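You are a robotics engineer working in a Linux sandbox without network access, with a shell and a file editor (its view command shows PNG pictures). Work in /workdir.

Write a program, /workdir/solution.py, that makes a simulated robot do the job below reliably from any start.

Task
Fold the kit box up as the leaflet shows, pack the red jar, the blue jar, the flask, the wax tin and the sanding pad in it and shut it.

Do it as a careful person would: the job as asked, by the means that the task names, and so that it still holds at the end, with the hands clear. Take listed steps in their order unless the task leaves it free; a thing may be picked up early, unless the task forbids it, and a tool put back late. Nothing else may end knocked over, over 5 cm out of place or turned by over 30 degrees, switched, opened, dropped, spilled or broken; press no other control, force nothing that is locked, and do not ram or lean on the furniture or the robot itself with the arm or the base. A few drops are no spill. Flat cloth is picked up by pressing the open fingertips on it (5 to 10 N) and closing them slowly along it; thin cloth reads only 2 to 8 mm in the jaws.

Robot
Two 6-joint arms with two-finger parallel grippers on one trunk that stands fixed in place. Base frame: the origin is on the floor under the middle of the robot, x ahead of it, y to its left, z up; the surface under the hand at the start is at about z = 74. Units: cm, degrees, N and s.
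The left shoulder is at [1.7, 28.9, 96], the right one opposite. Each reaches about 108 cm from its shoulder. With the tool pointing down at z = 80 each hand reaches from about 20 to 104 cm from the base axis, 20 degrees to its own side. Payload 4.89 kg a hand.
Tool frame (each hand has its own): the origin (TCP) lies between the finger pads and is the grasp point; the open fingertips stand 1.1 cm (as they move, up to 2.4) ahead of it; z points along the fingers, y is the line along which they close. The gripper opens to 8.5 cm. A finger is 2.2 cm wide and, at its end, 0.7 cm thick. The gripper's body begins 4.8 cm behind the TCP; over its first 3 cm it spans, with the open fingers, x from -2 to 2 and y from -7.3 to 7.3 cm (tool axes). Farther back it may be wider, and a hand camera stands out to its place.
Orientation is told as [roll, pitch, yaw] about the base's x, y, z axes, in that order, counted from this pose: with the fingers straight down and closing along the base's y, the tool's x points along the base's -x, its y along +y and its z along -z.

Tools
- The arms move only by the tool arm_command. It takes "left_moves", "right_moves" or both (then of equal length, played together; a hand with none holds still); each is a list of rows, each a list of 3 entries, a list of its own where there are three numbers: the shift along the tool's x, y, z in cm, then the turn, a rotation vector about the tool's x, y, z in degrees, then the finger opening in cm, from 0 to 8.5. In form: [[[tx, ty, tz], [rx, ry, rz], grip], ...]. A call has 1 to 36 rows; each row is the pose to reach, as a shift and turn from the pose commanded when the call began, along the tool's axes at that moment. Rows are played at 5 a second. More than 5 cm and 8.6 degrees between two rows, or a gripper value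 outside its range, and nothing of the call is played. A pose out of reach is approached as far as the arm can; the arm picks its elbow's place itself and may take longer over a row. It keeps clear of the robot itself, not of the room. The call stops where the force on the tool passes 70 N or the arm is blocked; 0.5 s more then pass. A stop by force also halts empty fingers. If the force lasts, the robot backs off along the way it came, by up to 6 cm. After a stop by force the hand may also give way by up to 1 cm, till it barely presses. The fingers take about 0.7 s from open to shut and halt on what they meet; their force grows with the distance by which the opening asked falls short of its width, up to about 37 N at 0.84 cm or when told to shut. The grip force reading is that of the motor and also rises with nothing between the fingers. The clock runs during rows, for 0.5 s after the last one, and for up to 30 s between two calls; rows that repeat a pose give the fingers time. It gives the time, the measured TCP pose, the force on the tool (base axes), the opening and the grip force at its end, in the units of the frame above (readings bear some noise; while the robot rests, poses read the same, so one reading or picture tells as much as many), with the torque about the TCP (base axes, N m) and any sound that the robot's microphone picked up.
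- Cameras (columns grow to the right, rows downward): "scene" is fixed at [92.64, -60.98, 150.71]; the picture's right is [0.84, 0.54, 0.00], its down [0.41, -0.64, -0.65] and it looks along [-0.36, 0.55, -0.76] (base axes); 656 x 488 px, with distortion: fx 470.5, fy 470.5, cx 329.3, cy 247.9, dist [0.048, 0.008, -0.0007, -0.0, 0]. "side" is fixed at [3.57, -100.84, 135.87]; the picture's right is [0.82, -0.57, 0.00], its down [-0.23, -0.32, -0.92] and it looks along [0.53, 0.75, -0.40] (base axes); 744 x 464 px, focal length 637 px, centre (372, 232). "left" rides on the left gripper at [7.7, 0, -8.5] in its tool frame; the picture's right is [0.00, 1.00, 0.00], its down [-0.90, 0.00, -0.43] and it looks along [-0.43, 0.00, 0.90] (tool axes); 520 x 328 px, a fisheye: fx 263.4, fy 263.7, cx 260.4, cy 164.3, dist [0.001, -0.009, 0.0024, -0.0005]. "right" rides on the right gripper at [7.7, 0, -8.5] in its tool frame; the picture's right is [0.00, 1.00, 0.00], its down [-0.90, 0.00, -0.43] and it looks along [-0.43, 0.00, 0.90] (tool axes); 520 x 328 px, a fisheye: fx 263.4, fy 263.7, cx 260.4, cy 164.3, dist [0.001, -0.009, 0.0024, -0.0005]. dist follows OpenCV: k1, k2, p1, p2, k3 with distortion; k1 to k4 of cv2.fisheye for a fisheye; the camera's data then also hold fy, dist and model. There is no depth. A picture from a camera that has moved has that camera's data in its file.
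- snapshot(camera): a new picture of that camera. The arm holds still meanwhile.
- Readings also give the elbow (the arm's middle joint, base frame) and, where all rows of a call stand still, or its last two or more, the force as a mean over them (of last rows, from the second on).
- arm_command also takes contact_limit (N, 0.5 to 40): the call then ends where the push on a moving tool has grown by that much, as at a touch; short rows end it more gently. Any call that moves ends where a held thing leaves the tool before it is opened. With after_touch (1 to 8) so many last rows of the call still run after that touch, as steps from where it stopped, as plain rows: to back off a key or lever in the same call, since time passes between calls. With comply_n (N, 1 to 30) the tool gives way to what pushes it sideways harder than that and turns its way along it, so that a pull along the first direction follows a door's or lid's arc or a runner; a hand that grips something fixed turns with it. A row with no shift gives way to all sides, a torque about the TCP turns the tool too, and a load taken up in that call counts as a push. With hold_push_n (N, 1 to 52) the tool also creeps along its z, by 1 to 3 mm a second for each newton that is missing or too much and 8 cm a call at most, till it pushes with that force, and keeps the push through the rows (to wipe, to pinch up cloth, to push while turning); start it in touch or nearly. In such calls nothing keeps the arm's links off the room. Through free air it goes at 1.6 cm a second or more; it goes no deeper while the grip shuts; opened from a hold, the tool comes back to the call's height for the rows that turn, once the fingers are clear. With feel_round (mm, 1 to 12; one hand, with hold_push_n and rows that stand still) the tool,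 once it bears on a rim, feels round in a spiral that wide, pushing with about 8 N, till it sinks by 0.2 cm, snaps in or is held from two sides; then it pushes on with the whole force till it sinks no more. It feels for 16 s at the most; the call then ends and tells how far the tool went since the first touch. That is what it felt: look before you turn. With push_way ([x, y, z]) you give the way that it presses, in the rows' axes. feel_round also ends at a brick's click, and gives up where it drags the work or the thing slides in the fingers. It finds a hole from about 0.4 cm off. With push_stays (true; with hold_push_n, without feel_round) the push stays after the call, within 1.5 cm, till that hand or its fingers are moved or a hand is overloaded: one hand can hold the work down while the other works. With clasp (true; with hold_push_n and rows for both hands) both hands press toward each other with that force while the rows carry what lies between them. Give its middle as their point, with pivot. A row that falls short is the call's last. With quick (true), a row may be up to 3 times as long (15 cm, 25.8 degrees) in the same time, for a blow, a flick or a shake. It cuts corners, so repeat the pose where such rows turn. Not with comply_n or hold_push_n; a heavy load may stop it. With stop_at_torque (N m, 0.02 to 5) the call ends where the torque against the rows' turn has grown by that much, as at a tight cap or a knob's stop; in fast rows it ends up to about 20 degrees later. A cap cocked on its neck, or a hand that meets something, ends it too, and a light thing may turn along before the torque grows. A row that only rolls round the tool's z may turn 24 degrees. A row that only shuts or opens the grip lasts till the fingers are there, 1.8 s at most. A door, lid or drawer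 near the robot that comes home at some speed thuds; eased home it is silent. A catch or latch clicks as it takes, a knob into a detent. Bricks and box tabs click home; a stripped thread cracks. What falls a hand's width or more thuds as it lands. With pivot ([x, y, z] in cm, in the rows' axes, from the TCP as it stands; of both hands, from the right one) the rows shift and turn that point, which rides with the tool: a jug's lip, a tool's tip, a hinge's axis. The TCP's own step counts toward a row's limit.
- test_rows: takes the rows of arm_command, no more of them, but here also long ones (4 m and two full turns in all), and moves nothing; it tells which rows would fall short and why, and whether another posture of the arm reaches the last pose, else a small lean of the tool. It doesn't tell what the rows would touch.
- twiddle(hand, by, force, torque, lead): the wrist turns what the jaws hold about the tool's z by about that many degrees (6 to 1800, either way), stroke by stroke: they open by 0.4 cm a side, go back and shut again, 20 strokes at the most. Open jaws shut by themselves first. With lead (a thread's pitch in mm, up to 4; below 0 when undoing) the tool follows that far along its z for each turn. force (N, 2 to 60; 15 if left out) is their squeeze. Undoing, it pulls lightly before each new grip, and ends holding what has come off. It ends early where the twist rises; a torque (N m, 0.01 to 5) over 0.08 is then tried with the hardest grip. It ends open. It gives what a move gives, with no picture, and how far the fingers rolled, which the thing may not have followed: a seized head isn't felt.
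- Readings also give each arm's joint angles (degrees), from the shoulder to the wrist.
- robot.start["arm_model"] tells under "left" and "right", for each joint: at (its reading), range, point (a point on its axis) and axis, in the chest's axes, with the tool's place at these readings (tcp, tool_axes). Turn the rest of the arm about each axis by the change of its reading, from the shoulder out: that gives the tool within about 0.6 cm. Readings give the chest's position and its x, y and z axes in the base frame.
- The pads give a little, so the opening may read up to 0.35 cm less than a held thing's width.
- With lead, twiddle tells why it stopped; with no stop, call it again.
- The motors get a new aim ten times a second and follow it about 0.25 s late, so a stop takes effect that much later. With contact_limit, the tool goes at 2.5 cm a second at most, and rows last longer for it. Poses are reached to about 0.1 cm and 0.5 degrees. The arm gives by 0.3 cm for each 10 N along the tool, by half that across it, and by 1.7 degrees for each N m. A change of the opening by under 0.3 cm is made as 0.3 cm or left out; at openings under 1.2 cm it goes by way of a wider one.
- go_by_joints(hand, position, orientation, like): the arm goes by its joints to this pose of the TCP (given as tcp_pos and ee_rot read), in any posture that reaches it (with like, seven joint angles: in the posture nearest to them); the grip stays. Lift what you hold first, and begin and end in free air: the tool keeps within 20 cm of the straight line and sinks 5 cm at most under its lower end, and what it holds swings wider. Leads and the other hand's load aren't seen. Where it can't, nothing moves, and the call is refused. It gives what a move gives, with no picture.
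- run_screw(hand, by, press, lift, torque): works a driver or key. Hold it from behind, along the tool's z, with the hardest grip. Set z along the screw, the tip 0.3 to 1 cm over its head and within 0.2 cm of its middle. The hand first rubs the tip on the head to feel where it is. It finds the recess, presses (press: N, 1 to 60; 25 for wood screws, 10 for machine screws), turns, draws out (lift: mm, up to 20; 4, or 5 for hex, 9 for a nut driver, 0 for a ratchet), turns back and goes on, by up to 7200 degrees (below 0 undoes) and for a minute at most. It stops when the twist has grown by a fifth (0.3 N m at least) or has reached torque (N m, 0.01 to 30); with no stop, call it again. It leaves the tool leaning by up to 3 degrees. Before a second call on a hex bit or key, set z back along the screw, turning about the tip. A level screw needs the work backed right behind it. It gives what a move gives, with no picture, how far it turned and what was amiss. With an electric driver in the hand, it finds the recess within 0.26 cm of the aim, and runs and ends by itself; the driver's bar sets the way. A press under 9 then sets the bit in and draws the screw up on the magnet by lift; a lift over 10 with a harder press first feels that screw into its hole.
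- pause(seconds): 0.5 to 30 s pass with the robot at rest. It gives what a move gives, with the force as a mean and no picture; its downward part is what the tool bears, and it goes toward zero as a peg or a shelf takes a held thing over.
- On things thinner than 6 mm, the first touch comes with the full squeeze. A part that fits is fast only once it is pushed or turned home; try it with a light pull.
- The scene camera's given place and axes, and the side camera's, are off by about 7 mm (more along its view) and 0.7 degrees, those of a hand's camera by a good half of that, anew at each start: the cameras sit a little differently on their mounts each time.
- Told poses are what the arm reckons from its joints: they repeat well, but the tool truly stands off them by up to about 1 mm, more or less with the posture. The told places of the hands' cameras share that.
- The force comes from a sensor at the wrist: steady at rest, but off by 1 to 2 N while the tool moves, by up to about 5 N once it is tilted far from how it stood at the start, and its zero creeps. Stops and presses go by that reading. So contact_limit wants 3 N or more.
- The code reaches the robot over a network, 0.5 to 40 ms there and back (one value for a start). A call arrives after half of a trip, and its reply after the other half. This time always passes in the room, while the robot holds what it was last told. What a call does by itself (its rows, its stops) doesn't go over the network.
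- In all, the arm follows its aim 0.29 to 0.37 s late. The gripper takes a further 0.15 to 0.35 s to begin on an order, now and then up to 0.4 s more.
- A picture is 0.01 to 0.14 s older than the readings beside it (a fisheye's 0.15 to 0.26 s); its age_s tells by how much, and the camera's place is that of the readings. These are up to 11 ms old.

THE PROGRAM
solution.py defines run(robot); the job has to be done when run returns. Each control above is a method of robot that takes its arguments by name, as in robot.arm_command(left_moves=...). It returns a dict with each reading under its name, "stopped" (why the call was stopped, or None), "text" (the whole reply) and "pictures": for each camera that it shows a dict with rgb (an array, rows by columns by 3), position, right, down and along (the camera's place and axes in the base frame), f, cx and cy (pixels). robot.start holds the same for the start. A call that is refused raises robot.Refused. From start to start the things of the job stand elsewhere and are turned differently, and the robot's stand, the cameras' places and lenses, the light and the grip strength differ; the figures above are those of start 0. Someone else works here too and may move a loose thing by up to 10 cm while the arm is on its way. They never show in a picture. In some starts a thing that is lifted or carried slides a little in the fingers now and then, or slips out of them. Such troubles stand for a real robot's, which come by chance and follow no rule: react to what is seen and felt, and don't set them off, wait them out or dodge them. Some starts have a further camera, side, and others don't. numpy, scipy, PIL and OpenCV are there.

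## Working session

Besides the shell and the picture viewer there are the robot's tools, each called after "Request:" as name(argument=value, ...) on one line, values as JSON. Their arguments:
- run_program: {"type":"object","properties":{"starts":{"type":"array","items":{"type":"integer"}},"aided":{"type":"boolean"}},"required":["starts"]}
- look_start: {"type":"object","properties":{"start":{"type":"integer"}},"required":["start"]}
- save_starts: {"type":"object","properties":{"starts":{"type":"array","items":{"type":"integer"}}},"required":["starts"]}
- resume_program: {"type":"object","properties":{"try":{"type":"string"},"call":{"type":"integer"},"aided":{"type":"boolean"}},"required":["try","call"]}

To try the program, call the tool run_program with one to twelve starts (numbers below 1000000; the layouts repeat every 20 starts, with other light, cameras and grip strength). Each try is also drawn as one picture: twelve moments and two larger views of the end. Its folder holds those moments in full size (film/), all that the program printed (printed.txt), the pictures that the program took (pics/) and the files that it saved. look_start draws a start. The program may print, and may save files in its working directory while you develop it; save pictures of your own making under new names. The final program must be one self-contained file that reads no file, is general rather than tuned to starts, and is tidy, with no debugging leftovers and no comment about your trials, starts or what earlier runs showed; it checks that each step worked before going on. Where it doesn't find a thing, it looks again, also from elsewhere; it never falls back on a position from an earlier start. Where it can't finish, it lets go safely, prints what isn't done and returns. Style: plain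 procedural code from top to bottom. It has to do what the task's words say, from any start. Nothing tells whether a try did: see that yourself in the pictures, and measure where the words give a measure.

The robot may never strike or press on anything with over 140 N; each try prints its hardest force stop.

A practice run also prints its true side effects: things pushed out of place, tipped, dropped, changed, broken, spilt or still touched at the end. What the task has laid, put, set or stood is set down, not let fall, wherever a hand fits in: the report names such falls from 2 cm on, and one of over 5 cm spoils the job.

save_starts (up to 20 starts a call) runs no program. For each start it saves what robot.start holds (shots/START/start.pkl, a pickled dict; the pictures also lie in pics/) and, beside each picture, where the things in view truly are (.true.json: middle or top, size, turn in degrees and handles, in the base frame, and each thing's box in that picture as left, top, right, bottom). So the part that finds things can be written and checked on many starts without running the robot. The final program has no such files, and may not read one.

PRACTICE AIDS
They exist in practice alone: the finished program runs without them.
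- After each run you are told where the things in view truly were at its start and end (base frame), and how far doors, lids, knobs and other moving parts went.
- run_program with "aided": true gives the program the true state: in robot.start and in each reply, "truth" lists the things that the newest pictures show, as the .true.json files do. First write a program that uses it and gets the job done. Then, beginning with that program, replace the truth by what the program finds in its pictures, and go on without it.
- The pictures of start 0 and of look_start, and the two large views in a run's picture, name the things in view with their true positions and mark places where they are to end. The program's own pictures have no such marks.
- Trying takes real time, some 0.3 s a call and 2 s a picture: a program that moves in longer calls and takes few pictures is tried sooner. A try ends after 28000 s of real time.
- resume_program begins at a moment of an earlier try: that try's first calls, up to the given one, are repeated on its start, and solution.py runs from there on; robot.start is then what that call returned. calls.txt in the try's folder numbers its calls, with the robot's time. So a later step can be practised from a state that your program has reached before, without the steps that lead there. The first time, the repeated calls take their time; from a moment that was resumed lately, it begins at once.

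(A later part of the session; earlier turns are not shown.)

```bash
cd /workdir && cat src/1_motion.py src/2_box_sight.py
```

```text
"""Folds the kit box, packs five things in it and shuts it.

Lengths are in cm and angles in degrees. The box frame has its origin under the middle of the base, y toward
the lid and z up. The program works with the lid on the robot's left; where the blank lies the other way round,
all readings and commands are mirrored, so that LID_HAND is always the hand on the lid's side.
"""
import re

import cv2
import numpy as np
from scipy import ndimage
from scipy.spatial.transform import Rotation

X, Y, Z = np.eye(3)
DOWN = np.diag([-1.0, 1.0, -1.0])
TABLE = 74.0
LID_HAND, FRONT_HAND = HANDS = 'left', 'right'
SIDE = {LID_HAND: 1, FRONT_HAND: -1}
OPEN = 8.5
REACH = 90.0
STIFFNESS = 23.0
S = {}


class Trouble(Exception):
    """A step did not go as it should."""


# ---------------------------------------------------------------- geometry

def sin(degrees):
    return np.sin(np.radians(degrees))


def cos(degrees):
    return np.cos(np.radians(degrees))


def wrap(degrees, period=360):
    return (degrees + period / 2) % period - period / 2


def turn(axis, degrees):
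    return Rotation.from_rotvec(np.radians(degrees) * np.asarray(axis, float)).as_matrix()


def placed(points, pose):
    """Flat points (n, 2) in the room, for one pose (x, y, yaw) or for many."""
    pose = np.asarray(pose, float)[..., None, :]
    c, s = cos(pose[..., 2]), sin(pose[..., 2])
    x, y = points[..., 0], points[..., 1]
    return np.stack([c * x - s * y, s * x + c * y], -1) + pose[..., :2]


def seen_from(points, pose):
    """The reverse of placed."""
    pose = np.asarray(pose, float)
    return placed(points - pose[..., None, :2], pose * [0, 0, -1])


def in_room(points, box=None):
    x, y, yaw = S['box'] if box is None else box
    return np.asarray(points, float) @ turn(Z, yaw).T + [x, y, TABLE]


def in_box(points):
    return (np.asarray(points, float) - in_room([0, 0, 0])) @ turn(Z, S['box'][2])


def box_way(direction):
    return turn(Z, S['box'][2]) @ np.asarray(direction, float)


def posture(yaw, lean=0.0, toward=Y):
    """Tool axes: fingers down and turned by yaw, then the hand leant toward a side."""
    return turn(np.cross(Z, toward), lean) @ turn(Z, yaw) @ DOWN


def tip_length(gap):
    return float(np.interp(gap, [0, 2, 3, 4, 5, 6, 7, 8.5], [2.4, 2.38, 2.32, 2.22, 2.07, 1.87, 1.62, 1.1]))


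def at(point, axes, gap=0.0):
    """The hand pose (TCP, axes, opening) that has the middle of the fingertips at a point of the room."""
    return np.asarray(point, float) - axes[:, 2] * tip_length(gap), axes, gap


def at_box(point, axes, gap=0.0):
    return at(in_room(point), turn(Z, S['box'][2]) @ axes, gap)


def shifted(pose, by):
    return pose[0] + by, pose[1], pose[2]


def with_gap(pose, gap):
    """The same fingertip place with another opening."""
    return at(pose[0] + pose[1][:, 2] * tip_length(pose[2]), pose[1], gap)


def stretch(hand, wrist):
    """How far the wrist (..., 3) is from the arm's root."""
    return np.linalg.norm(wrist - [6, 42 * SIDE[hand], 96], axis=-1)


def wrist_of(pose):
    return pose[0] - 24.2 * pose[1][:, 2]


# ---------------------------------------------------------------- readings and moves

def real(hand):
    return hand if S['flip'][1] > 0 else HANDS[1 - HANDS.index(hand)]


def reading(hand, name):
    return S['reply'][real(hand) + '_' + name]


def force(hand):
    return np.array(reading(hand, 'ft_force')) * S['flip']


def measured(hand):
    axes = Rotation.from_euler('xyz', reading(hand, 'ee_rot'), degrees=True).as_matrix() @ DOWN
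    return np.array(reading(hand, 'tcp_pos')) * S['flip'], axes * np.outer(S['flip'], S['flip'])


def tip_of(hand):
    place, axes = measured(hand)
    return place + axes[:, 2] * tip_length(reading(hand, 'finger_gap'))


def take_poses():
    for hand in HANDS:
        S[hand] = (*measured(hand), float(np.clip(reading(hand, 'finger_gap'), 0, OPEN)))


def note(reply):
    S['reply'] = reply
    S['clicks'] += sum(line.count('click') for line in reply['text'].split('\n') if line.startswith('heard'))


def rest(seconds):
    note(S['robot'].pause(seconds=seconds))


def lean_and_yaw(hand, axes):
    """Tool axes as a lean (rotation vector) and a yaw that is counted within the wrist's range."""
    across = np.cross(Z, -axes[:, 2])
    size = np.linalg.norm(across)
    lean = across / max(size, 1e-9) * np.arctan2(size, -axes[2, 2])
    flat = Rotation.from_rotvec(-lean).as_matrix() @ axes @ DOWN
    middle = -40 * SIDE[hand]
    return lean, wrap(np.degrees(np.arctan2(flat[1, 0], flat[0, 0])) - middle) + middle


def between(hand, a, b, share):
    (lean_a, yaw_a), (lean_b, yaw_b) = lean_and_yaw(hand, a[1]), lean_and_yaw(hand, b[1])
    axes = Rotation.from_rotvec(lean_a + (lean_b - lean_a) * share).as_matrix() @ posture(yaw_a + (yaw_b - yaw_a) * share)
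    return a[0] + (b[0] - a[0]) * share, axes, a[2] + (b[2] - a[2]) * share


def rows_needed(hand, a, b, cm, deg):
    (lean_a, yaw_a), (lean_b, yaw_b) = lean_and_yaw(hand, a[1]), lean_and_yaw(hand, b[1])
    angle = np.degrees(np.linalg.norm(lean_b - lean_a)) + abs(yaw_b - yaw_a)
    return max(1, int(np.ceil(max(np.linalg.norm(b[0] - a[0]) / cm, angle / deg) - 1e-6)))


def cut_into_rows(paths, cm, deg):
    rows = {hand: [S[hand]] for hand in paths}
    for i in range(max(len(path) for path in paths.values())):
        legs = {hand: (rows[hand][-1], path[min(i, len(path) - 1)]) for hand, path in paths.items()}
        count = max(rows_needed(hand, *leg, cm, deg) for hand, leg in legs.items())
        for hand, leg in legs.items():
            rows[hand] += [between(hand, *leg, (j + 1) / count) for j in range(count)]
    return {hand: path[1:] for hand, path in rows.items()}


def play(rows, options):
    """One arm_command; afterwards S[hand] is the pose from which the next rows count."""
    flip, call = S['flip'], dict(options)
    for hand, path in rows.items():
        place, axes, _ = S[hand]
        call[real(hand) + '_moves'] = [
            [(axes.T @ (p - place) * flip).tolist(),
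             (np.degrees(Rotation.from_matrix(axes.T @ a).as_rotvec()) * flip * flip[1]).tolist(),
             float(np.clip(gap, 0, OPEN))] for p, a, gap in path]
        if 'hold_push_n' in options:
            call['push_way'] = (axes.T @ -Z * flip).tolist()
    try:
        note(S['robot'].arm_command(**call))
    except S['robot'].Refused as refusal:
        raise Trouble(f'a move was refused: {refusal}')
    stopped = S['reply']['stopped']
    for hand, path in rows.items():
        S[hand] = path[-1]
        place, axes = measured(hand)
        astray = np.linalg.norm(place - S[hand][0]) > 0.13 or np.linalg.norm(axes - S[hand][1]) > 0.025
        free = np.linalg.norm(force(hand)) < 3.5
        if stopped or 'hold_push_n' in options or (free and astray):
            gap = float(np.clip(reading(hand, 'finger_gap'), 0, OPEN)) if stopped and hand not in S['held'] else S[hand][2]
            S[hand] = place - (0 if free else 0.03) * force(hand), axes, gap
    return stopped


def move(paths, cm=4.5, deg=8.3, **options):
    """Takes each hand through its poses. Tells whether a touch, or the loss of a held thing, ended the move."""
    paths = {hand: path if isinstance(path, list) else [path] for hand, path in paths.items()}
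    for _ in range(30):
        rows = cut_into_rows(paths, cm, deg)
        stopped = play({hand: path[:36] for hand, path in rows.items()}, options)
        done = 36
        if stopped and 'left the tool' in stopped:
            if any(hand in S['held'] for hand in paths):
                return True
            row = re.search(r'row (\d+)', stopped)
            done = int(row.group(1)) - 1 if row else 0
        elif stopped and 'contact_limit' in options and 'changed' in stopped:
            return True
        elif stopped:
            raise Trouble('the arm met something: ' + stopped)
        paths = {hand: path[done:] for hand, path in rows.items()}
        if not any(paths.values()):
            return False
    raise Trouble('a move did not come to its end')


def lower(hand, pose, height):
    """Goes above a pose, then down to it, feeling for anything in the way."""
    move({hand: shifted(pose, Z * height)})
    if move({hand: pose}, cm=1.0, contact_limit=12):
        move({hand: shifted(pose, Z * height)})
        raise Trouble('something is in the way of the fingers')


def press(hands, newtons, stay=True):
    move({hand: [S[hand]] * 7 for hand in hands}, hold_push_n=newtons, **({'push_stays': True} if stay else {}))
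    if any(force(hand)[2] < 0.5 * newtons for hand in hands):
        raise Trouble('the fingers found nothing to press on')


def lift(hand, height):
    """Raises the fingertips to at least this height over the table."""
    rise = TABLE + height - tip_of(hand)[2]
    if rise > 0:
        move({hand: shifted(S[hand], Z * (rise + 0.03 * max(force(hand)[2], 0)))})


# ---------------------------------------------------------------- the box as a model

HALF = 0.15
NEAR, FAR = -1, 1
END = {NEAR: 'near ', FAR: 'far '}


def strip(y0, half0, y1, half1):
    return [(-half0, y0), (half0, y0), (half1, y1), (-half1, y1)]


def box_model():
    """Hinges as name: (parent, point, way out), and convex pieces of card as (name, corners), all lying flat."""
    hinges = {'front wall': ('base', -8.16 * Y, -Y), 'wall top': ('front wall', -13.68 * Y, -Y),
              'inner wall': ('wall top', -14.35 * Y, -Y), 'back wall': ('base', 8.16 * Y, Y),
              'lid': ('back wall', 13.65 * Y, Y), 'flap': ('lid', 28.96 * Y, Y)}
    pieces = [('base', strip(-8.16, 9.65, 8.16, 9.65)), ('front wall', strip(-8.16, 9.75, -13.68, 9.75)),
              ('wall top', strip(-13.68, 9.45, -14.35, 9.45)), ('inner wall', strip(-14.35, 9.38, -19.55, 9.12)),
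              ('back wall', strip(8.16, 9.75, 13.65, 9.75)), ('lid', strip(13.65, 9.22, 28.96, 9.22)),
              ('flap', strip(28.96, 8.7, 33.58, 7.6))]
    ear = np.array([(10, 7.82), (15, 7.82), (15, 11.8), (14, 13.77), (10, 13.77)])
    wing = np.array([(9.22, 14.3), (10.3, 14.45), (11.6, 15.55), (12.8, 17.25), (13.88, 19.4), (13.88, 26.4), (9.22, 28.35)])
    for sx, end in END.items():
        hinges[end + 'side'] = 'base', 9.65 * sx * X, sx * X
        hinges[end + 'front ear'] = end + 'side', -7.82 * Y, -Y
        hinges[end + 'back ear'] = end + 'side', 7.82 * Y, Y
        hinges[end + 'wing'] = 'lid', 9.22 * sx * X, sx * X
        pieces += [(end + 'side', np.array([(9.65, -7.82), (15.2, -7.82), (15.2, 7.82), (9.65, 7.82)]) * [sx, 1]),
                   (end + 'front ear', ear * [sx, -1]), (end + 'back ear', ear * [sx, 1]), (end + 'wing', wing * [sx, 1]),
                   ('inner wall', np.add(strip(-19.55, 1.65, -19.87, 1.65), [5.35 * sx, 0]))]
    return hinges, [(name, np.array(corners, float)) for name, corners in pieces]


def piece_sides(corners):
    """For each side of a convex piece: its start, its run and its outward normal."""
    runs = np.roll(corners, -1, 0) - corners
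    normals = runs[:, ::-1] * [1, -1] / np.linalg.norm(runs, axis=1)[:, None]
    return corners, runs, normals * np.sign(((corners - corners.mean(0)) * normals).sum(1))[:, None]


def beyond_piece(corners, points):
    """About how far flat points lie outside a piece; below 0 inside it."""
    starts, _, normals = piece_sides(corners)
    return (points @ normals.T - (starts * normals).sum(1)).max(-1)


def model_tables():
    """Each piece as a slab of planes, points along the edges of its faces, and points spread over it."""
    slabs, edges, spread = [], [], []
    grid = np.stack(np.meshgrid(np.arange(-16, 16, 0.5), np.arange(-20, 34, 0.5)), -1).reshape(-1, 2) + 0.1
    for name, corners in PIECES:
        index = PANELS.index(name)
        starts, runs, normals = piece_sides(corners)
        joined = np.min([beyond_piece(other, starts + runs / 2 + 0.05 * normals) for _, other in PIECES], 0) < 0
        slabs.append((index, np.vstack([np.c_[normals, 0 * joined], Z, -Z]),
                      np.r_[(starts * normals).sum(1), 2 * HALF, 0], np.r_[joined, True, True]))
        for start, run in zip(starts, runs):
            length = np.linalg.norm(run)
            for s in np.arange(0.5, length - 0.4, 0.7):
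                edges += [(index, *(start + run * s / length), z, *(run / length), 0) for z in (0, 2 * HALF)]
        spread += [(index, *point, HALF) for point in grid[beyond_piece(corners, grid) < 0]]
    return slabs, np.array(edges), np.array(spread)


HINGES, PIECES = box_model()
PANELS = ['base', *HINGES]
SLABS, EDGES, SPREAD = model_tables()


def panel_frames(box, folds):
    """For each panel the rotation and the shift that take its flat coordinates to the room."""
    frames = {'base': (turn(Z, box[2]), np.array([box[0], box[1], TABLE]))}
    for name, (parent, point, out) in HINGES.items():
        axes, shift = frames[parent]
        fold, pivot = turn(np.cross(out, Z), folds[name]), point + HALF * Z
        frames[name] = axes @ fold, axes @ (pivot - fold @ pivot) + shift
    return [np.array(part) for part in zip(*frames.values())]


def on_panels(frames, table, along=0.0):
    """Rows of EDGES or SPREAD as points of the room."""
    index = table[:, 0].astype(int)
    points = table[:, 1:4] + (along * table[:, 4:7] if along else 0)
    return np.einsum('nij,nj->ni', frames[0][index], points) + frames[1][index]


def shows_white(frames, eye, rays):
    """Whether each ray meets a white face of the card first, not a brown cut edge or the table."""
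    nearest, white = np.full(len(rays), np.inf), np.zeros(len(rays), bool)
    for index, normals, offsets, is_white in SLABS:
        planes = normals @ frames[0][index].T
        rate = rays @ planes.T + 1e-12
        distance = (offsets - planes @ (eye - frames[1][index])) / rate
        entries = np.where(rate < 0, distance, -np.inf)
        entry = entries.max(1)
        hit = (entry < np.where(rate > 0, distance, np.inf).min(1)) & (entry > 0) & (entry < nearest)
        nearest[hit], white[hit] = entry[hit], is_white[entries.argmax(1)[hit]]
    return white


# ---------------------------------------------------------------- pictures

def camera_of(picture, mount=None):
    """Place and axes of a picture's camera, corrected for the way it truly sits on its mount."""
    mount = S['mount'][picture['camera']] if mount is None else mount
    axes = np.array([picture['right'], picture['down'], picture['along']]) * S['flip']
    return picture['position'] * S['flip'] + mount[:3] @ axes, turn(mount[3:], 1) @ axes


def fisheye(picture, angle):
    return angle * (1 + sum(k * angle ** (2 * i + 2) for i, k in enumerate(picture['dist'][:4])))


def project(picture, points, mount=None):
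    eye, axes = camera_of(picture, mount)
    local = (points - eye) @ axes.T
    radius = np.maximum(np.hypot(local[..., 0], local[..., 1]), 1e-9)
    scale = fisheye(picture, np.minimum(np.arctan2(radius, local[..., 2]), 1.5)) / radius
    return local[..., :2] * scale[..., None] * [picture['f'], picture['fy']] + [picture['cx'], picture['cy']]


def unproject(picture, pixel, height):
    """The point at this height over the table that a pixel shows."""
    eye, axes = camera_of(picture)
    flat = (pixel - np.array([picture['cx'], picture['cy']])) / [picture['f'], picture['fy']]
    radius, angles = max(np.linalg.norm(flat), 1e-9), np.linspace(0, 1.5, 300)
    angle = np.interp(radius, fisheye(picture, angles), angles)
    ray = np.r_[flat / radius * np.sin(angle), np.cos(angle)] @ axes
    return eye + ray * (TABLE + height - eye[2]) / min(ray[2], -0.05)


def sample(image, pixels):
    """The image between its pixels; not a number outside it."""
    return ndimage.map_coordinates(image, [pixels[..., 1], pixels[..., 0]], order=1, cval=np.nan)


def hue(rgb):
    """Warmth (red over blue) and greenness, both free of brightness."""
    red, green, blue = np.moveaxis(np.log(rgb + 4.0), -1, 0)
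    return red - blue, green - (red + blue) / 2


def wood_colour(picture):
    """The bench's colour in a view from high up: the warmer part of what lies at its level under the hands."""
    grid = np.stack(np.meshgrid(np.arange(45, 85), np.arange(-50, 50), [TABLE]), -1).reshape(-1, 3)
    rgb = np.stack([sample(picture['smooth'][..., i], project(picture, grid)) for i in range(3)], -1)
    rgb = rgb[np.nan_to_num(rgb[:, 1]) > 0.6 * np.nanmedian(rgb[:, 1])]
    warmth = hue(rgb)[0]
    return np.median(rgb[(warmth > np.percentile(warmth, 65)) & (warmth < np.percentile(warmth, 95))], 0)


def develop(picture):
    """Adds maps of brightness, of hue against white, of bare wood, and one that rises on white card."""
    rgb = picture['rgb'].astype(np.float32)
    picture['smooth'] = cv2.GaussianBlur(rgb, (0, 0), 1.2)
    if picture['camera'] not in S['wood']:
        S['wood'][picture['camera']] = wood_colour(picture)
    wood = S['wood'][picture['camera']]
    grey = picture['smooth'].mean(2)
    level = np.percentile(grey, 70)
    warmth, green = np.array(hue(picture['smooth'])) - (np.array(hue(wood)) - [0.21, 0.01])[:, None, None]
    black = ndimage.binary_opening(grey < 0.28 * level, np.ones((5, 5)))
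    card = cv2.GaussianBlur(rgb[..., 2] / wood[2] - 0.9 * rgb[..., 0] / wood[0], (0, 0), 0.8) * wood.mean() / (0.35 * level)
    picture.update(grey=grey / level, warmth=warmth, green=green, black=ndimage.binary_dilation(black, iterations=4))
    picture['card'] = np.where(picture['black'], np.nan, card)
    picture['woody'] = 1.0 * ((np.abs(warmth - 0.25) < 0.13) & (np.abs(green - 0.01) < 0.045) & (grey > 0.3 * level))
    return picture


def photograph(*hands):
    rest(0.6)
    return [develop(dict(S['robot'].snapshot(camera=real(hand))['pictures'][real(hand)], camera=real(hand))) for hand in hands]


# ---------------------------------------------------------------- fitting the model to pictures

def visible_edges(picture, frames, edges):
    """The edge points that should show white on one side only, their pixels, and the way to the other side."""
    eye, _ = camera_of(picture)
    points, ahead = on_panels(frames, edges), on_panels(frames, edges, 0.1)
    across = np.cross(points - eye, ahead - points)
    across *= 0.1 / np.maximum(np.linalg.norm(across, axis=1), 1e-9)[:, None]
    white = shows_white(frames, eye, np.vstack([points + across, points - across]) - eye).reshape(2, -1)
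    pixels = project(picture, points)
    run = project(picture, ahead) - pixels
    normals = run[:, ::-1] * [1, -1] / np.maximum(np.linalg.norm(run, axis=1), 1e-9)[:, None]
    outward = np.sign(((project(picture, points + across) - pixels) * normals).sum(1)) * np.where(white[0], -1, 1)
    keep = (white[0] != white[1]) & (np.linalg.norm(run, axis=1) > 0.15) & np.isfinite(sample(picture['card'], pixels))
    return edges[keep], pixels[keep], (normals * outward[:, None])[keep]


def steps_across(picture, pixels, normals, radius):
    """Offsets along each normal, and how much the card map drops at each of them."""
    offsets = np.arange(-radius - 1.5, radius + 1.6, 0.5)
    line = pixels[:, None] + offsets[:, None] * normals[:, None]
    level = sum(sample(picture['card'], line + s * (normals[:, ::-1] * [1, -1])[:, None]) for s in (-2, 0, 2)) / 3
    return offsets[3:-3], np.nan_to_num(level[:, :-6] - level[:, 6:])


def match_edges(picture, frames, radius):
    """The model's edge points for which an edge is found nearby, where that is, and how many were looked for."""
    edges, pixels, normals = visible_edges(picture, frames, EDGES)
    offsets, drop = steps_across(picture, pixels, normals, radius)
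    best = (drop * np.exp(-0.5 * (offsets / (1.3 * radius)) ** 2)).argmax(1).clip(1, len(offsets) - 2)
    before, peak, after = (drop[np.arange(len(drop)), best + k] for k in (-1, 0, 1))
    fine = 0.5 * (before - after) / np.minimum(before - 2 * peak + after, -1e-6)
    good = (peak > 0.1) & (np.abs(fine) < 1.5)
    found = pixels + (offsets[best] + 0.5 * fine)[:, None] * normals
    return edges[good], found[good], normals[good], len(edges)


def fit_box(pictures, radii=(10, 6, 3, 3), calibrate=False):
    """Refines the box's place and folds, or else its place and the cameras' mounts. Gives the share of edges that fit."""
    def unpack(values):
        if calibrate:
            return values[:3], S['fold'], dict(zip(HANDS, values[3:].reshape(2, 6)))
        return values[:3], dict(zip(HINGES, values[3:])), S['mount']

    def misses(values):
        box, folds, mounts = unpack(values)
        frames = panel_frames(box, folds)
        return np.concatenate([((project(picture, on_panels(frames, edges), mounts[picture['camera']]) - found) * normals).sum(1)
                               for picture, (edges, found, normals, _) in zip(pictures, matches)])

    if calibrate:
        values = np.r_[S['box'], S['mount']['left'], S['mount']['right']]
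        expected, spread = np.r_[S['box'], np.zeros(12)], np.r_[3, 3, 6, np.full(12, 0.4)]
    else:
        values = np.r_[S['box'], [S['fold'][name] for name in HINGES]]
        expected, spread = values.copy(), np.r_[1, 1, 2, [3.0 if S['fold'][name] else 0.01 for name in HINGES]]
    for radius in radii:
        matches = [match_edges(picture, panel_frames(S['box'], S['fold']), radius) for picture in pictures]
        miss = misses(values)
        slope = np.stack([(misses(values + 0.01 * step) - miss) / 0.01 for step in np.eye(len(values))], 1)
        change = np.zeros(len(values))
        for scale in np.geomspace(radius / 2, max(0.6, radius / 6), 6):
            weighted = slope.T / (1 + ((miss + slope @ change) / scale) ** 2)
            change = np.linalg.solve(weighted @ slope + np.diag(spread ** -2.0), (expected - values) / spread ** 2 - weighted @ miss)
        values = values + change
        S['box'], S['fold'], S['mount'] = unpack(values)
    return (np.abs(misses(values)) < 1.5).sum() / max(60, sum(match[3] for match in matches))


def edge_evidence(picture, frames, panels):
    """How well the edges of these panels agree with the picture."""
    _, pixels, normals = visible_edges(picture, frames, EDGES[np.isin(EDGES[:, 0], panels)])
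    return (np.clip(steps_across(picture, pixels, normals, 1.5)[1].max(1) / 0.2, 0, 1) - 0.4).sum()


def find_fold(pictures, name):
    """Tries all angles for one fold, with the panels that hang on it: its edges and its white area should fit."""
    riders = [name]
    for other, (parent, _, _) in HINGES.items():
        riders += [other] * (parent in riders)
    panels = [PANELS.index(rider) for rider in riders]
    angles = np.arange(-50 if 'ear' in name else 0, 112, 2.0) + 0.01
    trials = [panel_frames(S['box'], {**S['fold'], name: angle}) for angle in angles]
    swept = np.vstack([on_panels(frames, SPREAD[np.isin(SPREAD[:, 0], panels)]) for frames in trials[::3]])
    scores = np.zeros(len(angles))
    for picture in pictures:
        eye = camera_of(picture)[0]
        points = swept[np.unique(np.int32(project(picture, swept) / 2.5), axis=0, return_index=True)[1]]
        points = points[::max(1, len(points) // 1200)]
        pixels = project(picture, points)
        white = np.nan_to_num(np.clip((0.12 - sample(picture['warmth'], pixels)) / 0.07, -1, 1) * (1 - sample(1.0 * picture['black'], pixels)))
        scores += [edge_evidence(picture, frames, panels) + 0.25 * white @ shows_white(frames, eye, points - eye) for frames in trials]
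    S['fold'] = {**S['fold'], name: angles[np.argmax(ndimage.gaussian_filter1d(scores, 0.7, mode='nearest'))]}
```

```bash
cd /workdir && cat src/3_bench.py
```

```text
# ---------------------------------------------------------------- the five things

def rounded(length, width, radius, middle=(0, 0)):
    angles = np.arange(0, 360, 15) + 7.5
    circle = np.c_[cos(angles), sin(angles)]
    return np.sign(circle) * [length / 2 - radius, width / 2 - radius] + radius * circle + middle


def prism(outline, low, high):
    return np.vstack([np.c_[outline, np.full(len(outline), z)] for z in (low, high)])


# name: length, width, corner radius, height, height of the fingertips in the grip, place in the box (x, y, yaw)
THINGS = {'red jar': (4.4, 4.4, 2.2, 3.0, 1.1, (-1.6, -4.0, 80)),
          'blue jar': (4.4, 4.4, 2.2, 3.0, 1.1, (5.1, 3.6, 36)),
          'flask': (7.3, 3.6, 0.7, 2.2, 0.6, (4.5, -2.4, -44)),
          'wax tin': (5.4, 5.4, 2.7, 2.0, 0.55, (-5.7, -0.3, -11)),
          'sanding pad': (6.6, 4.2, 0.1, 2.2, 0.6, (-1.1, 4.9, -3))}


def is_round(name):
    return THINGS[name][0] == THINGS[name][1]


def footprint(name):
    """Points round a thing's rim, in its own frame."""
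    corners = rounded(*THINGS[name][:3])
    return np.vstack([corners, (corners + np.roll(corners, 1, 0))[::6] / 2])


def beyond_thing(name, pose, points):
    """How far flat points lie outside a thing; below 0 inside it."""
    length, width, radius = THINGS[name][:3]
    over = np.abs(seen_from(points, pose)) - [length / 2 - radius, width / 2 - radius]
    return np.linalg.norm(np.maximum(over, 0), axis=-1) + np.minimum(over.max(-1), 0) - radius


def appearances(name, picture):
    """Ways to see a thing: a mask of its colour, the solids that have this colour, and the gap between them in cm."""
    warmth, green, grey = picture['warmth'], picture['green'], picture['grey']
    lid = [prism(rounded(4.4, 4.4, 2.2), 2.2, 3.0)]
    if name == 'red jar':
        return [((warmth > 0.21 + 0.8 * part) & (green < -0.44 * part), lid, 0) for part in (0.3, 0.5)]
    if name == 'blue jar':
        return [((warmth < limit) & (green < 0.11), lid, 0) for limit in (-0.2, -0.35)]
    if name == 'wax tin':
        label = [prism(rounded(4.8, 4.8, 2.4), 1.95, 2.0)]
        return [((warmth > 0.21 + 0.55 * part) & (green > 0.26 * part), label, 0) for part in (0.35, 0.55)]
    if name == 'sanding pad':
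        dull = (warmth > -0.35) & (grey > 0.15) & (np.abs(green + 0.02) < 0.07)
        block = [prism(rounded(6.6, 4.2, 0.1), 0, 2.2)]
        return [(dull & (warmth < limit) & (grey < top), block, 0) for limit, top in ((0.06, 0.85), (0.06, 0.55), (-0.06, 0.85))]
    teal = (warmth < -0.15) & (green > 0.07)
    cap = prism(rounded(1.6, 1.8, 0.1, (2.85, 0)), 0.45, 1.75)
    body = prism(rounded(5.7, 3.6, 0.7, (-0.8, 0)), 0.3, 2.1)
    stripe = prism(rounded(4.4, 0.55, 0.1, (-0.9, 1.03 * S['flip'][1])), 2.15, 2.2)
    return [(teal | (warmth < 0.13) & (grey > low), [body, cap], 0) for low in (0.5, 0.9)] + [(teal, [cap, stripe], 1.6)]


def match_blob(picture, blob, corner, solids, floor, yaws):
    """The pose that brings the solids' outline onto a blob (a mask from this corner on), and how well they overlap."""
    def drawn(pose):
        canvas = np.zeros(blob.shape, np.uint8)
        for solid in solids:
            pixels = project(picture, np.c_[placed(solid[:, :2], pose), solid[:, 2] + TABLE + floor]) - corner
            cv2.fillConvexPoly(canvas, cv2.convexHull(np.int32(pixels * 16)), 1, shift=4)
        return canvas > 0

    def middle(mask):
        return unproject(picture, np.argwhere(mask).mean(0)[::-1] + corner, floor + solids[0][:, 2].mean())[:2]

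    def best_of(yaws):
        results = []
        for yaw in yaws:
            pose = np.r_[centre, yaw]
            for _ in range(2):
                mask = drawn(pose)
                if mask.any():
                    pose[:2] += centre - middle(mask)
            mask = drawn(pose)
            results.append(((mask & blob).sum() / (mask | blob).sum(), pose))
        return max(results, key=lambda result: result[0])

    centre = middle(blob)
    size = drawn(np.r_[centre, 0]).sum()
    if not 0.4 * size < blob.sum() < 2 * size:
        return 0.0, None
    overlap, pose = best_of(yaws)
    return best_of(pose[2] + np.arange(-10, 11, 1.5)) if len(yaws) > 1 and overlap > 0.45 else (overlap, pose)


def over_tray(place):
    return (np.abs(seen_from(np.reshape(place[:2], (1, 2)), S['box'])[0]) < [9.65, 8.16]).all()


def sightings(name, picture):
    """Each place where a picture shows this thing, as (quality, pose)."""
    found, eye = [], camera_of(picture)[0]
    for mask, solids, gap in appearances(name, picture):
        mask = ndimage.binary_opening(mask, np.ones((2, 2)))
        joined = ndimage.binary_dilation(mask, iterations=int(gap * picture['f'] / (eye[2] - TABLE) / 2) + 1) if gap else mask
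        labels, _ = ndimage.label(joined)
        for label, (rows, columns) in enumerate(ndimage.find_objects(labels), 1):
            blob = ndimage.binary_fill_holes(((labels[rows, columns] == label) & mask[rows, columns]))
            if not 40 < blob.sum() < 20000 or picture['black'][rows, columns][blob].mean() > 0.25:
                continue
            place = unproject(picture, np.array([columns.start + columns.stop, rows.start + rows.stop]) / 2, 2)
            steep = (eye[2] - place[2]) / np.linalg.norm(eye - place)
            if steep < 0.5 or inboard(place[:2]) < 0 or abs(place[1]) > 72:
                continue
            margin = max(blob.shape) // 2
            overlap, pose = match_blob(picture, np.pad(blob, margin), np.array([columns.start, rows.start]) - margin, solids,
                                       2 * HALF * over_tray(place), [0] if is_round(name) else np.arange(0, 360, 15))
            if overlap > (0.55 if gap else 0.72) and (name != 'flask' or gap or has_cap(picture, pose)):
                found.append((overlap + 0.1 * steep - 0.002 * np.linalg.norm(eye - place), pose))
    return found


def has_cap(picture, pose):
    ends = project(picture, np.c_[placed(np.array([[2.9, 0], [-2.9, 0]]), pose), np.full(2, TABLE + 1.3)])
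    return (sample(picture['green'], ends) > 0.06).any()


def spot(name, pictures):
    """Takes the best sighting of a thing as its place. Tells whether there was one."""
    found = [sighting for picture in pictures for sighting in sightings(name, picture)]
    if found:
        S['things'][name] = max(found, key=lambda sighting: sighting[0])[1]
    return bool(found)


# ---------------------------------------------------------------- the bench

CELL = 0.5
MAP_CORNER = np.array([15.0, -85.0])
MAP = np.stack(np.meshgrid(np.arange(210), np.arange(340), indexing='ij'), -1) * CELL + MAP_CORNER


def cells(points):
    index = np.clip(np.rint((points[..., :2] - MAP_CORNER) / CELL).astype(int), 0, np.array(MAP.shape[:2]) - 1)
    return index[..., 0], index[..., 1]


def from_above(pictures, shows):
    """The map cells at which any of the pictures shows something, taking all to lie at the bench's level."""
    level = np.dstack([MAP, np.full(MAP.shape[:2], TABLE)])
    seen = np.zeros(MAP.shape[:2], bool)
    for picture in pictures:
        eye = camera_of(picture)[0]
        close = np.linalg.norm(MAP - eye[:2], axis=-1) < 1.6 * (eye[2] - TABLE)
        seen |= close & (sample(1.0 * shows(picture), project(picture, level)) > 0.5)
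    return seen


def inboard(points):
    """How far flat points lie behind the bench's front edge."""
    start, slope = S['edge']
    return points[..., 0] - start - slope * points[..., 1]


def find_edge(wood):
    solid = ndimage.binary_opening(wood, np.ones((6, 3)))
    columns = solid.any(0) & (np.abs(MAP[0, :, 1]) < 60)
    x, y = MAP[solid.argmax(0), 0, 0][columns], MAP[0, columns, 1]
    lines = [(start, slope) for start in np.arange(20, 70, 0.25) for slope in np.arange(-0.3, 0.31, 0.01)]
    return max(lines, key=lambda line: np.exp(-2 * (x - line[0] - line[1] * y) ** 2).sum())


def beyond_blank(points):
    """About how far flat points of the box frame lie outside the flat blank."""
    return np.min([beyond_piece(corners, points) for _, corners in PIECES], 0)


def blank_guesses(pictures, wood):
    """The likeliest poses of the flat blank: white all over, with wood round it."""
    white = from_above(pictures, lambda p: (np.abs(p['warmth']) < 0.1) & (np.abs(p['green']) < 0.05) & (p['grey'] > 0.8))
    image = np.where(wood, -1.0, 1.0 * white) * (inboard(MAP) > 0)
    patch = np.stack(np.meshgrid(np.arange(-38, 38.1, CELL), np.arange(-38, 38.1, CELL), indexing='ij'), -1)
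    outside = beyond_blank(patch).astype(np.float32)
    ring = (outside > 0.4) & (outside < 2.5)
    pattern = np.float32((outside < 0) / (outside < 0).sum() - ring / ring.sum())
    guesses = []
    for yaw in range(0, 360, 3):
        turned = ndimage.rotate(pattern, yaw, reshape=False, order=1)
        score = cv2.filter2D(np.float32(image), -1, turned, borderType=cv2.BORDER_CONSTANT)
        guesses.append((score.max(), np.r_[MAP[np.unravel_index(score.argmax(), score.shape)], wrap(yaw)]))
    chosen = []
    for _, pose in sorted(guesses, key=lambda guess: -guess[0]):
        if all(abs(wrap(pose[2] - other[2])) > 20 for other in chosen):
            chosen.append(pose)
    return chosen[:3]


def find_blank(pictures, calibrate=False):
    """Finds the bench's edge and the flat blank. Tells whether the blank's outline was seen well."""
    wood = from_above(pictures, lambda picture: picture['woody'])
    S['edge'] = S.get('edge') or find_edge(wood)
    fits, mounts = [], S['mount']
    for guess in blank_guesses(pictures, wood):
        S['box'], S['mount'] = guess, mounts
        fits.append((fit_box(pictures, calibrate=calibrate), S['box'], S['mount']))
    share, S['box'], S['mount'] = max(fits, key=lambda fit: fit[0])
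    return share > 0.45


def map_obstacles(pictures):
    """Whatever stands on the bench besides the blank and the five things: room to it, and a height for it."""
    free = from_above(pictures, lambda picture: picture['woody']) | (inboard(MAP) < 1.5)
    free |= beyond_blank(seen_from(MAP, S['box'])) < 0.6
    for name, pose in S['things'].items():
        free |= beyond_thing(name, pose, MAP) < 1.0
    labels, _ = ndimage.label(ndimage.binary_opening(free, np.ones((3, 3))))
    solid = ndimage.binary_opening(labels != labels[0, 0], np.ones((5, 5)))
    pale = solid & from_above(pictures, lambda p: (np.abs(p['warmth']) < 0.12) & (p['grey'] > 0.75))
    pale = ndimage.binary_opening(ndimage.binary_closing(pale, np.ones((5, 5))), np.ones((14, 14)))
    S['room'] = ndimage.distance_transform_edt(~solid) * CELL
    leaflets = solid & ndimage.binary_dilation(pale, iterations=12)
    depth = ndimage.maximum_filter1d(np.cumsum(leaflets, 0) * CELL, 21, axis=1)
    S['heights'] = np.where(leaflets, np.minimum(5 + 2.2 * depth, 34), 8.0 * solid)
```

```bash
cd /workdir && cat src/4_handling.py
```

```text
# ---------------------------------------------------------------- getting about

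def hand_points(gap):
    """Points over the fingers, the gripper's body, its camera and the wrist, in the tool frame."""
    blocks = [((0, 0, -6.3), (1.9, 5.8 + 0.18 * gap, 1.7)), ((0, 0, -13.5), (3.7, 3.7, 5.5)), ((0, 0, -24.5), (5, 5, 5.5)),
              ((7.65, 0, -9.35), (1.65, 2.2, 1.9)), ((-4.1, 0, -9.7), (1.1, 2, 2.3))]
    for side in (-1, 1):
        blocks += [((0, side * (gap / 2 + 0.6), tip_length(gap) - 1.9), (1.1, 0.6, 1.9)),
                   ((0, side * (gap / 2 + 1.6), tip_length(gap) - 5.4), (1.4, 1.5, 1.2))]
    lattice = np.array(np.meshgrid([-1, 0, 1], [-1, -0.5, 0, 0.5, 1], [-1, 1])).reshape(3, -1).T
    return np.vstack([np.add(middle, lattice * half) for middle, half in blocks])


def height_map(without=None):
    heights = S['heights'].copy()
    for name, pose in S['things'].items():
        if name != without:
            heights[beyond_thing(name, pose, MAP) < 0.2] = THINGS[name][3] + 0.3
    frames = panel_frames(S['box'], S['fold'])
    card = np.vstack([on_panels(frames, SPREAD), on_panels(frames, EDGES)])
    np.maximum.at(heights, cells(card), card[:, 2] - TABLE)
    return heights


def widened(heights, cm):
    size = 2 * int(cm / CELL) + 1
    return cv2.dilate(heights, cv2.getStructuringElement(cv2.MORPH_ELLIPSE, (size, size)))


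def travel(hand, goal):
    """Goes to a pose by the lowest route that clears everything. Tells whether a held thing was lost on the way."""
    start, held = S[hand], S['held'].get(hand)
    points = hand_points(max(start[2], goal[2]))
    if held:
        points = np.vstack([points, held['points']])
    heights = widened(height_map(held and held['name']), 1.5)
    shares = np.linspace(0, 1, 41)
    poses = [between(hand, start, goal, share) for share in shares]
    bodies = np.array([points @ axes.T for _, axes, _ in poses])
    a, b = start[0][:2], goal[0][:2]
    best = None
    for corners in [[a, b]] + [[a, (x, a[1]), (x, b[1]), b] for x in range(36, 84, 3)]:
        way = np.r_[0, np.cumsum(np.linalg.norm(np.diff(corners, axis=0), axis=1) + 1e-6)]
        track = np.stack([np.interp(shares * way[-1], way, part) for part in np.transpose(corners)], 1)
        needed = (TABLE + 1.5 + heights[cells(bodies[..., :2] + track[:, None])] - bodies[..., 2]).max(1)
        levels = (needed - 0.7 * way[-1] * np.abs(shares - shares[:, None])).max(1)
        levels = np.maximum(ndimage.maximum_filter1d(levels, 3), [place[2] for place, _, _ in poses])
        cost = levels.max() + 0.1 * way[-1] + (2 * max(0, 5 - inboard(track).min()) if held else 0)
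        if best is None or cost < best[0]:
            best = cost, np.c_[track, levels], way[-1]
    _, route, length = best
    stride = int(np.clip(160 / max(length, 1), 1, 5))
    path = [(place, axes, gap) for place, (_, axes, gap) in zip(route, poses)]
    return move({hand: path[:-1:stride] + [path[-1], goal]})


def stand_by(hand):
    pose = at([52, 42 * SIDE[hand], TABLE + 30], posture(0), OPEN)
    if np.linalg.norm(S[hand][0] - pose[0]) > 3:
        travel(hand, pose)


# ---------------------------------------------------------------- looking round

def survey_poses(number):
    """Fingertip place (x, y to the hand's own side), yaw and lean toward the middle for the views from high up."""
    x, y, yaw, lean = ((62, 21, 0, 0), (68, 36, -90, 8), (74, 44, 0, 0), (50, 30, 0, 0), (78, 24, -90, 0))[number]
    return {hand: at([x, y * side, TABLE + 38], posture(yaw * side, lean, -Y * side), OPEN) for hand, side in SIDE.items()}


def survey_view(number):
    move({hand: shifted(S[hand], Z * max(0, TABLE + 38 - tip_of(hand)[2])) for hand in HANDS})
    move(survey_poses(number))
    return photograph(*HANDS)


def search_for(names):
    """Looks over the bench from one place after another till these things have been seen."""
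    missing = list(names)
    for number in (1, 0, 2, 3, 4):
        pictures = survey_view(number)
        missing = [name for name in missing if not spot(name, pictures)]
        if not missing:
            return
    raise Trouble('cannot find the ' + ', the '.join(missing))


def mirror():
    S['flip'] = np.array([1.0, -1.0, 1.0])
    x, y, yaw = S['box']
    S['box'] = np.array([x, -y, wrap(180 - yaw)])
    S['edge'] = S['edge'][0], -S['edge'][1]
    take_poses()


def overview(hand, y):
    """A pose from which a hand's camera sees the box from above."""
    return at_box([0.5, y, 24], posture(0), OPEN)


def survey():
    """Finds the blank, the five things and the obstacles, and learns how the hands' cameras sit."""
    pictures = survey_view(0)
    for number in range(1, 5):
        pictures += survey_view(number)
        if find_blank(pictures, calibrate=True):
            break
    else:
        raise Trouble('cannot find the flat box')
    if abs(wrap(S['box'][2])) > 90:
        mirror()
    missing = [name for name in THINGS if not spot(name, pictures)]
    if missing:
        search_for(missing)
    map_obstacles(pictures)
    for hand, y in ((LID_HAND, 22), (FRONT_HAND, -8)):
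        travel(hand, at_box([2, y, 14], posture(0), OPEN))
    close = photograph(*HANDS)
    before = S['box'], S['fold'], S['mount']
    if fit_box(close) > 0.45 and np.linalg.norm(S['box'][:2] - before[0][:2]) < 0.8:
        S['box'] = before[0]
        fit_box(pictures + close, (4, 3, 2), calibrate=True)
    else:
        find_blank_again()


def find_blank_again():
    for number in range(5):
        pictures = survey_view(number)
        for name in THINGS:
            spot(name, pictures)
        if find_blank(pictures):
            return
    raise Trouble('cannot find the flat box')


# ---------------------------------------------------------------- picking and placing

def crowding(pose, maps):
    """How much of the hand comes near anything, with the nearest counting most."""
    points = hand_points(pose[2]) @ pose[1].T + pose[0]
    return sum(weight * min(6, (heights[cells(points)] > points[:, 2] - TABLE).sum()) for weight, heights in maps)


def crowding_maps(without):
    heights = height_map(without)
    return [(weight, widened(heights, cm)) for weight, cm in ((4, 0), (1.5, 0.5), (0.6, 1), (0.25, 2))]


def best_grip(name, hand):
    """The pose of the open hand round a thing, and by how much it leans."""
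    x, y, yaw = S['things'][name]
    width, tips = THINGS[name][1], THINGS[name][4]
    centre = np.array([x, y, TABLE + tips + 0.7 + 2 * HALF * over_tray([x, y])])
    maps, now = crowding_maps(name), lean_and_yaw(hand, S[hand][1])[1]
    choices = []
    for heading in wrap(np.arange(0, 360, 15) if is_round(name) else yaw + np.array([0, 180])):
        for lean in (0, 12, -12, 24, -24):
            axes = posture(heading) @ turn(Y, lean)
            pose = at(centre + 0.7 * axes[:, 2] + Z * 1.1 * abs(sin(lean)), axes, width + 1.8)
            cost = (crowding(pose, maps) + 0.4 * abs(lean) + 0.01 * abs(heading) + 0.004 * abs(heading - now)
                    + 0.5 * max(0, abs(heading + 40 * SIDE[hand]) - 160) + 15 * max(0, stretch(hand, wrist_of(pose) + 4 * Z) - REACH))
            choices.append((cost, pose, lean, heading))
    return min(choices, key=lambda choice: choice[0])[1:]


def holds(hand, name):
    return reading(hand, 'finger_gap') > THINGS[name][1] - 1.0 and reading(hand, 'finger_force') > 6


def take_hold(name, hand):
    """One try at gripping a thing and lifting it a little."""
    before = S['things'][name]
    travel(hand, with_gap(shifted(best_grip(name, hand)[0], 10 * Z), OPEN))
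    if not spot(name, photograph(hand)):
        lift(hand, 22)
        if not spot(name, photograph(hand)):
            search_for([name])
        return False
    if np.linalg.norm(S['things'][name][:2] - before[:2]) > 3:
        return False
    pose, lean, heading = best_grip(name, hand)
    move({hand: shifted(pose, 8 * Z)})
    lower(hand, pose, 4.0)
    move({hand: [with_gap(pose, THINGS[name][1] - 0.6)] * 3})
    if holds(hand, name):
        place, floor = np.r_[S['things'][name][:2], heading], TABLE + 2 * HALF * over_tray(S['things'][name])
        rim = np.c_[placed(footprint(name), place), np.full(len(footprint(name)), floor)]
        S['held'][hand] = dict(name=name, lean=lean, place=place, floor=floor, grip=S[hand], points=(rim - S[hand][0]) @ S[hand][1])
        if not move({hand: shifted(S[hand], 2 * Z)}, cm=1.0) and holds(hand, name):
            return True
    open_and_rise(hand, name, 1.8)
    return False


def open_and_rise(hand, name, play_cm):
    S['held'].pop(hand, None)
    move({hand: [with_gap(S[hand], THINGS[name][1] + play_cm)] * 3})
    move({hand: shifted(S[hand], 3 * Z)}, cm=1.5)
    lift(hand, 11)


def holding_at(hand, place, floor):
    """The hand's pose that has the held thing standing at a place; of the two ways round, the handier."""
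    held, maps, choices = S['held'][hand], crowding_maps(S['held'][hand]['name']), []
    for heading in wrap(place[2] + np.array([0, 180])):
        spin = turn(Z, heading - held['place'][2])
        tcp = spin @ (held['grip'][0] - [*held['place'][:2], held['floor']]) + [*place[:2], TABLE + floor]
        pose = tcp, spin @ held['grip'][1], held['grip'][2]
        cost = (crowding(pose, maps[:1]) + 0.02 * abs(heading) + 0.5 * max(0, abs(heading + 40 * SIDE[hand]) - 160)
                + 15 * max(0, stretch(hand, wrist_of(pose)) - REACH))
        choices.append((cost, pose))
    return min(choices, key=lambda choice: choice[0])[1]


def set_down(hand, place, floor, hover, slack):
    """Carries the held thing to a place and lowers it till it stands. Tells whether it was let go there."""
    name = S['held'][hand]['name']
    pose = holding_at(hand, place, floor)
    if not travel(hand, shifted(pose, hover * Z)) and holds(hand, name):
        if not move({hand: shifted(pose, 1.0 * Z)}, cm=0.5, contact_limit=5):
            move({hand: shifted(pose, -0.25 * Z)}, cm=0.2, contact_limit=4)
        if holds(hand, name):
            if measured(hand)[0][2] - pose[0][2] > slack:
                move({hand: shifted(pose, hover * Z)})
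                return False
            open_and_rise(hand, name, 0.7)
            S['things'][name] = np.array(place, float)
            return True
    S['held'].pop(hand)
    S['things'][name] = np.r_[tip_of(hand)[:2], 0]
    move({hand: with_gap(shifted(S[hand], 4 * Z), OPEN)})
    print(f'The {name} slipped out of the fingers.')
    return False


def pick(name):
    """Gives the hand that has picked the thing up."""
    for _ in range(6):
        hand = LID_HAND if S['things'][name][1] > 0 else FRONT_HAND
        stand_by(HANDS[1 - HANDS.index(hand)])
        try:
            if take_hold(name, hand):
                return hand
        except Trouble as trouble:
            print(f'Taking the {name}: {trouble}.')
            let_go()
    raise Trouble(f'cannot pick up the {name}')


def parking_place(name, hand, goal):
    """A free spot near a thing's place that is out of the way of the box, now and at its goal."""
    spots = MAP[::2, ::2].reshape(-1, 2)
    here = S['held'][hand]['place']
    cost = 0.1 * np.linalg.norm(spots - here[:2], axis=1) + np.maximum(0, 11 - S['room'][cells(spots)])
    cost += 3 * np.maximum(0, 7 - inboard(spots)) + 3 * np.maximum(0, stretch(hand, np.c_[spots, np.full(len(spots), 104)]) - 84)
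    cost += 0.2 * np.maximum(0, -spots[:, 1] * SIDE[hand]) + 2 * np.maximum(0, np.abs(spots[:, 1]) - 50)
    near = np.argsort(cost)[:3500]
    spots, cost = spots[near], cost[near]
    for share in np.linspace(0, 1, 5):
        cost += 2 * np.maximum(0, 8.5 - beyond_blank(seen_from(spots, S['box'] + share * (goal - S['box']))))
    cost += 3 * np.maximum(0, 6.5 - beyond_work(seen_from(spots, goal)))
    for other, pose in S['things'].items():
        if other != name:
            cost += 2 * np.maximum(0, 7.5 - beyond_thing(other, pose, spots))
    return np.r_[spots[cost.argmin()], 0]


def put_aside(hand, goal):
    name = S['held'][hand]['name']
    for _ in range(3):
        place = parking_place(name, hand, goal)
        if set_down(hand, place, 0, 3.0, 1.6) or hand not in S['held']:
            return
        S['room'][np.linalg.norm(MAP - place[:2], axis=-1) < 6] = 0
    raise Trouble(f'there is no free spot for the {name}')


# ---------------------------------------------------------------- making room for the work

FINGER_ZONES = [np.add(strip(y0, half, y1, half), [x, 0]) for x, half, y0, y1 in (
    (16.6, 1.7, 1.9, 5.1), (-16.6, 1.7, 1.9, 5.1), (15.2, 1.8, 22.4, 25.6), (-15.2, 1.8, 22.4, 25.6),
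    (0, 2.3, -29.5, -19), (0, 2.2, 33, 37.3))]
ON_THE_BENCH = np.array([(-16.4, 3.5), (-15.1, 24), (0, 35), (0, -22), (-12, -10), (-9, 29)])
FARTHEST_WRISTS = {LID_HAND: np.array([(16.4, 3.5), (15.1, 24)]), FRONT_HAND: np.array([(13.5, -9.3), (13.3, -3.5), (0, 9)])}


def beyond_work(points):
    return np.min([beyond_blank(points)] + [beyond_piece(zone, points) for zone in FINGER_ZONES], 0)


def things_in_the_way(goals):
    """For each thing, which of these goals for the blank it would hinder."""
    hindered = {}
    for name, pose in S['things'].items():
        rim = placed(footprint(name)[::3], pose)
        least = min(1.3, beyond_blank(seen_from(rim, S['box'])).min() - 0.3)
        hindered[name] = np.min([beyond_piece(zone, seen_from(rim, goals)).min(1) for zone in FINGER_ZONES], 0) < 0.7
        for share in (0.25, 0.5, 0.75, 1):
            hindered[name] |= beyond_blank(seen_from(rim, S['box'] + share * (goals - S['box']))).min(1) < least
    return hindered


def plan_work_place():
    """Where the blank is best folded, and the things that must leave for that."""
    if max(S['fold'].values()) > 12:
        return S['box'], [name for name, hindered in things_in_the_way(S['box'][None]).items() if hindered[0]]
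    grid = np.meshgrid(np.arange(40, 86, 0.5), np.arange(-22, 17, 1.0), np.arange(-24, 25, 3.0))
    goals = np.vstack([S['box'], np.reshape(grid, (3, -1)).T])
    spare = np.where(np.arange(len(goals)) > 0, 0.8, 0)
    outline = np.vstack([corners for _, corners in PIECES])
    cost = 25 * np.maximum(0, 0.7 + spare - S['room'][cells(placed(np.vstack([outline, *FINGER_ZONES]), goals))].min(1))
    cost += 12 * np.maximum(0, 0.3 + spare - inboard(placed(ON_THE_BENCH, goals)).min(1))
    for hand, wrists in FARTHEST_WRISTS.items():
        flat = placed(wrists, goals)
        cost += 6 * np.maximum(0, stretch(hand, np.dstack([flat, np.full(flat.shape[:2], 100)])).max(1) + spare - REACH)
    change = np.abs(goals - S['box'])
    cost += 6 * spare + 0.12 * np.hypot(change[:, 0], change[:, 1]) + 0.08 * change[:, 2]
    cost += 0.08 * np.abs(goals[:, 2]) + np.maximum(0, np.abs(goals[:, 2]) - 18) + 0.5 * np.maximum(0, np.abs(goals[:, 1] + 4) - 14)
    near = np.argsort(cost)[:1500]
    goals, cost = goals[near], cost[near]
    least = min(1.2, S['room'][cells(placed(outline, S['box']))].min())
    for share in (0.25, 0.5, 0.75):
        cost += 15 * np.maximum(0, least - S['room'][cells(placed(outline, S['box'] + share * (goals - S['box'])))].min(1))
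    hindered = things_in_the_way(goals)
    best = np.argmin(cost + 4 * sum(hindered.values()))
    return goals[best], [name for name in THINGS if hindered[name][best]]


def drag_blank(goal):
    """Slides the blank over the bench with a finger pressed on each end of it."""
    start = S['box']
    spots = {LID_HAND: np.array([(0, 24), (5, 22), (6, 18), (6, 15)]), FRONT_HAND: np.array([(0, -4), (6, -5)])}
    spots = {hand: options[np.argmax(np.minimum(inboard(placed(options, start)), 3))] for hand, options in spots.items()}

    def pose(hand, box, height):
        return at(in_room([*spots[hand], height], box), posture(box[2]))

    for hand in HANDS:
        travel(hand, pose(hand, start, 6))
    if move({hand: pose(hand, start, 0.8) for hand in HANDS}, cm=1.0, contact_limit=12):
        raise Trouble('something lies on the blank')
    longest = max(np.linalg.norm(pose(hand, goal, 0)[0] - pose(hand, start, 0)[0]) for hand in HANDS)
    steps = int(np.clip(longest / 0.6, 4, 24))
    shares = np.r_[np.zeros(9), np.linspace(0, 1 + 0.4 / max(longest, 1), steps + 1)[1:], [1 + 0.4 / max(longest, 1)] * 2]
    move({hand: [pose(hand, start + share * (goal - start), 0.8) for share in shares] for hand in HANDS}, hold_push_n=15)
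    move({hand: shifted(S[hand], 4 * Z) for hand in HANDS}, cm=1.5)
    S['box'] = goal
    move({LID_HAND: overview(LID_HAND, 22), FRONT_HAND: overview(FRONT_HAND, -8)})
    pictures = photograph(*HANDS)
    for name in THINGS:
        spot(name, pictures)
    if not find_blank(pictures):
        find_blank_again()


def make_room():
    """Moves things aside and slides the blank till there is room for the fingers all round it."""
    for _ in range(10):
        goal, hindering = plan_work_place()
        if hindering:
            hand = pick(hindering[0])
            put_aside(hand, goal)
            stand_by(hand)
        elif np.abs(goal - S['box']).max() > 0.3:
            drag_blank(goal)
        else:
            return
    raise Trouble('there is no room to fold the box')
```

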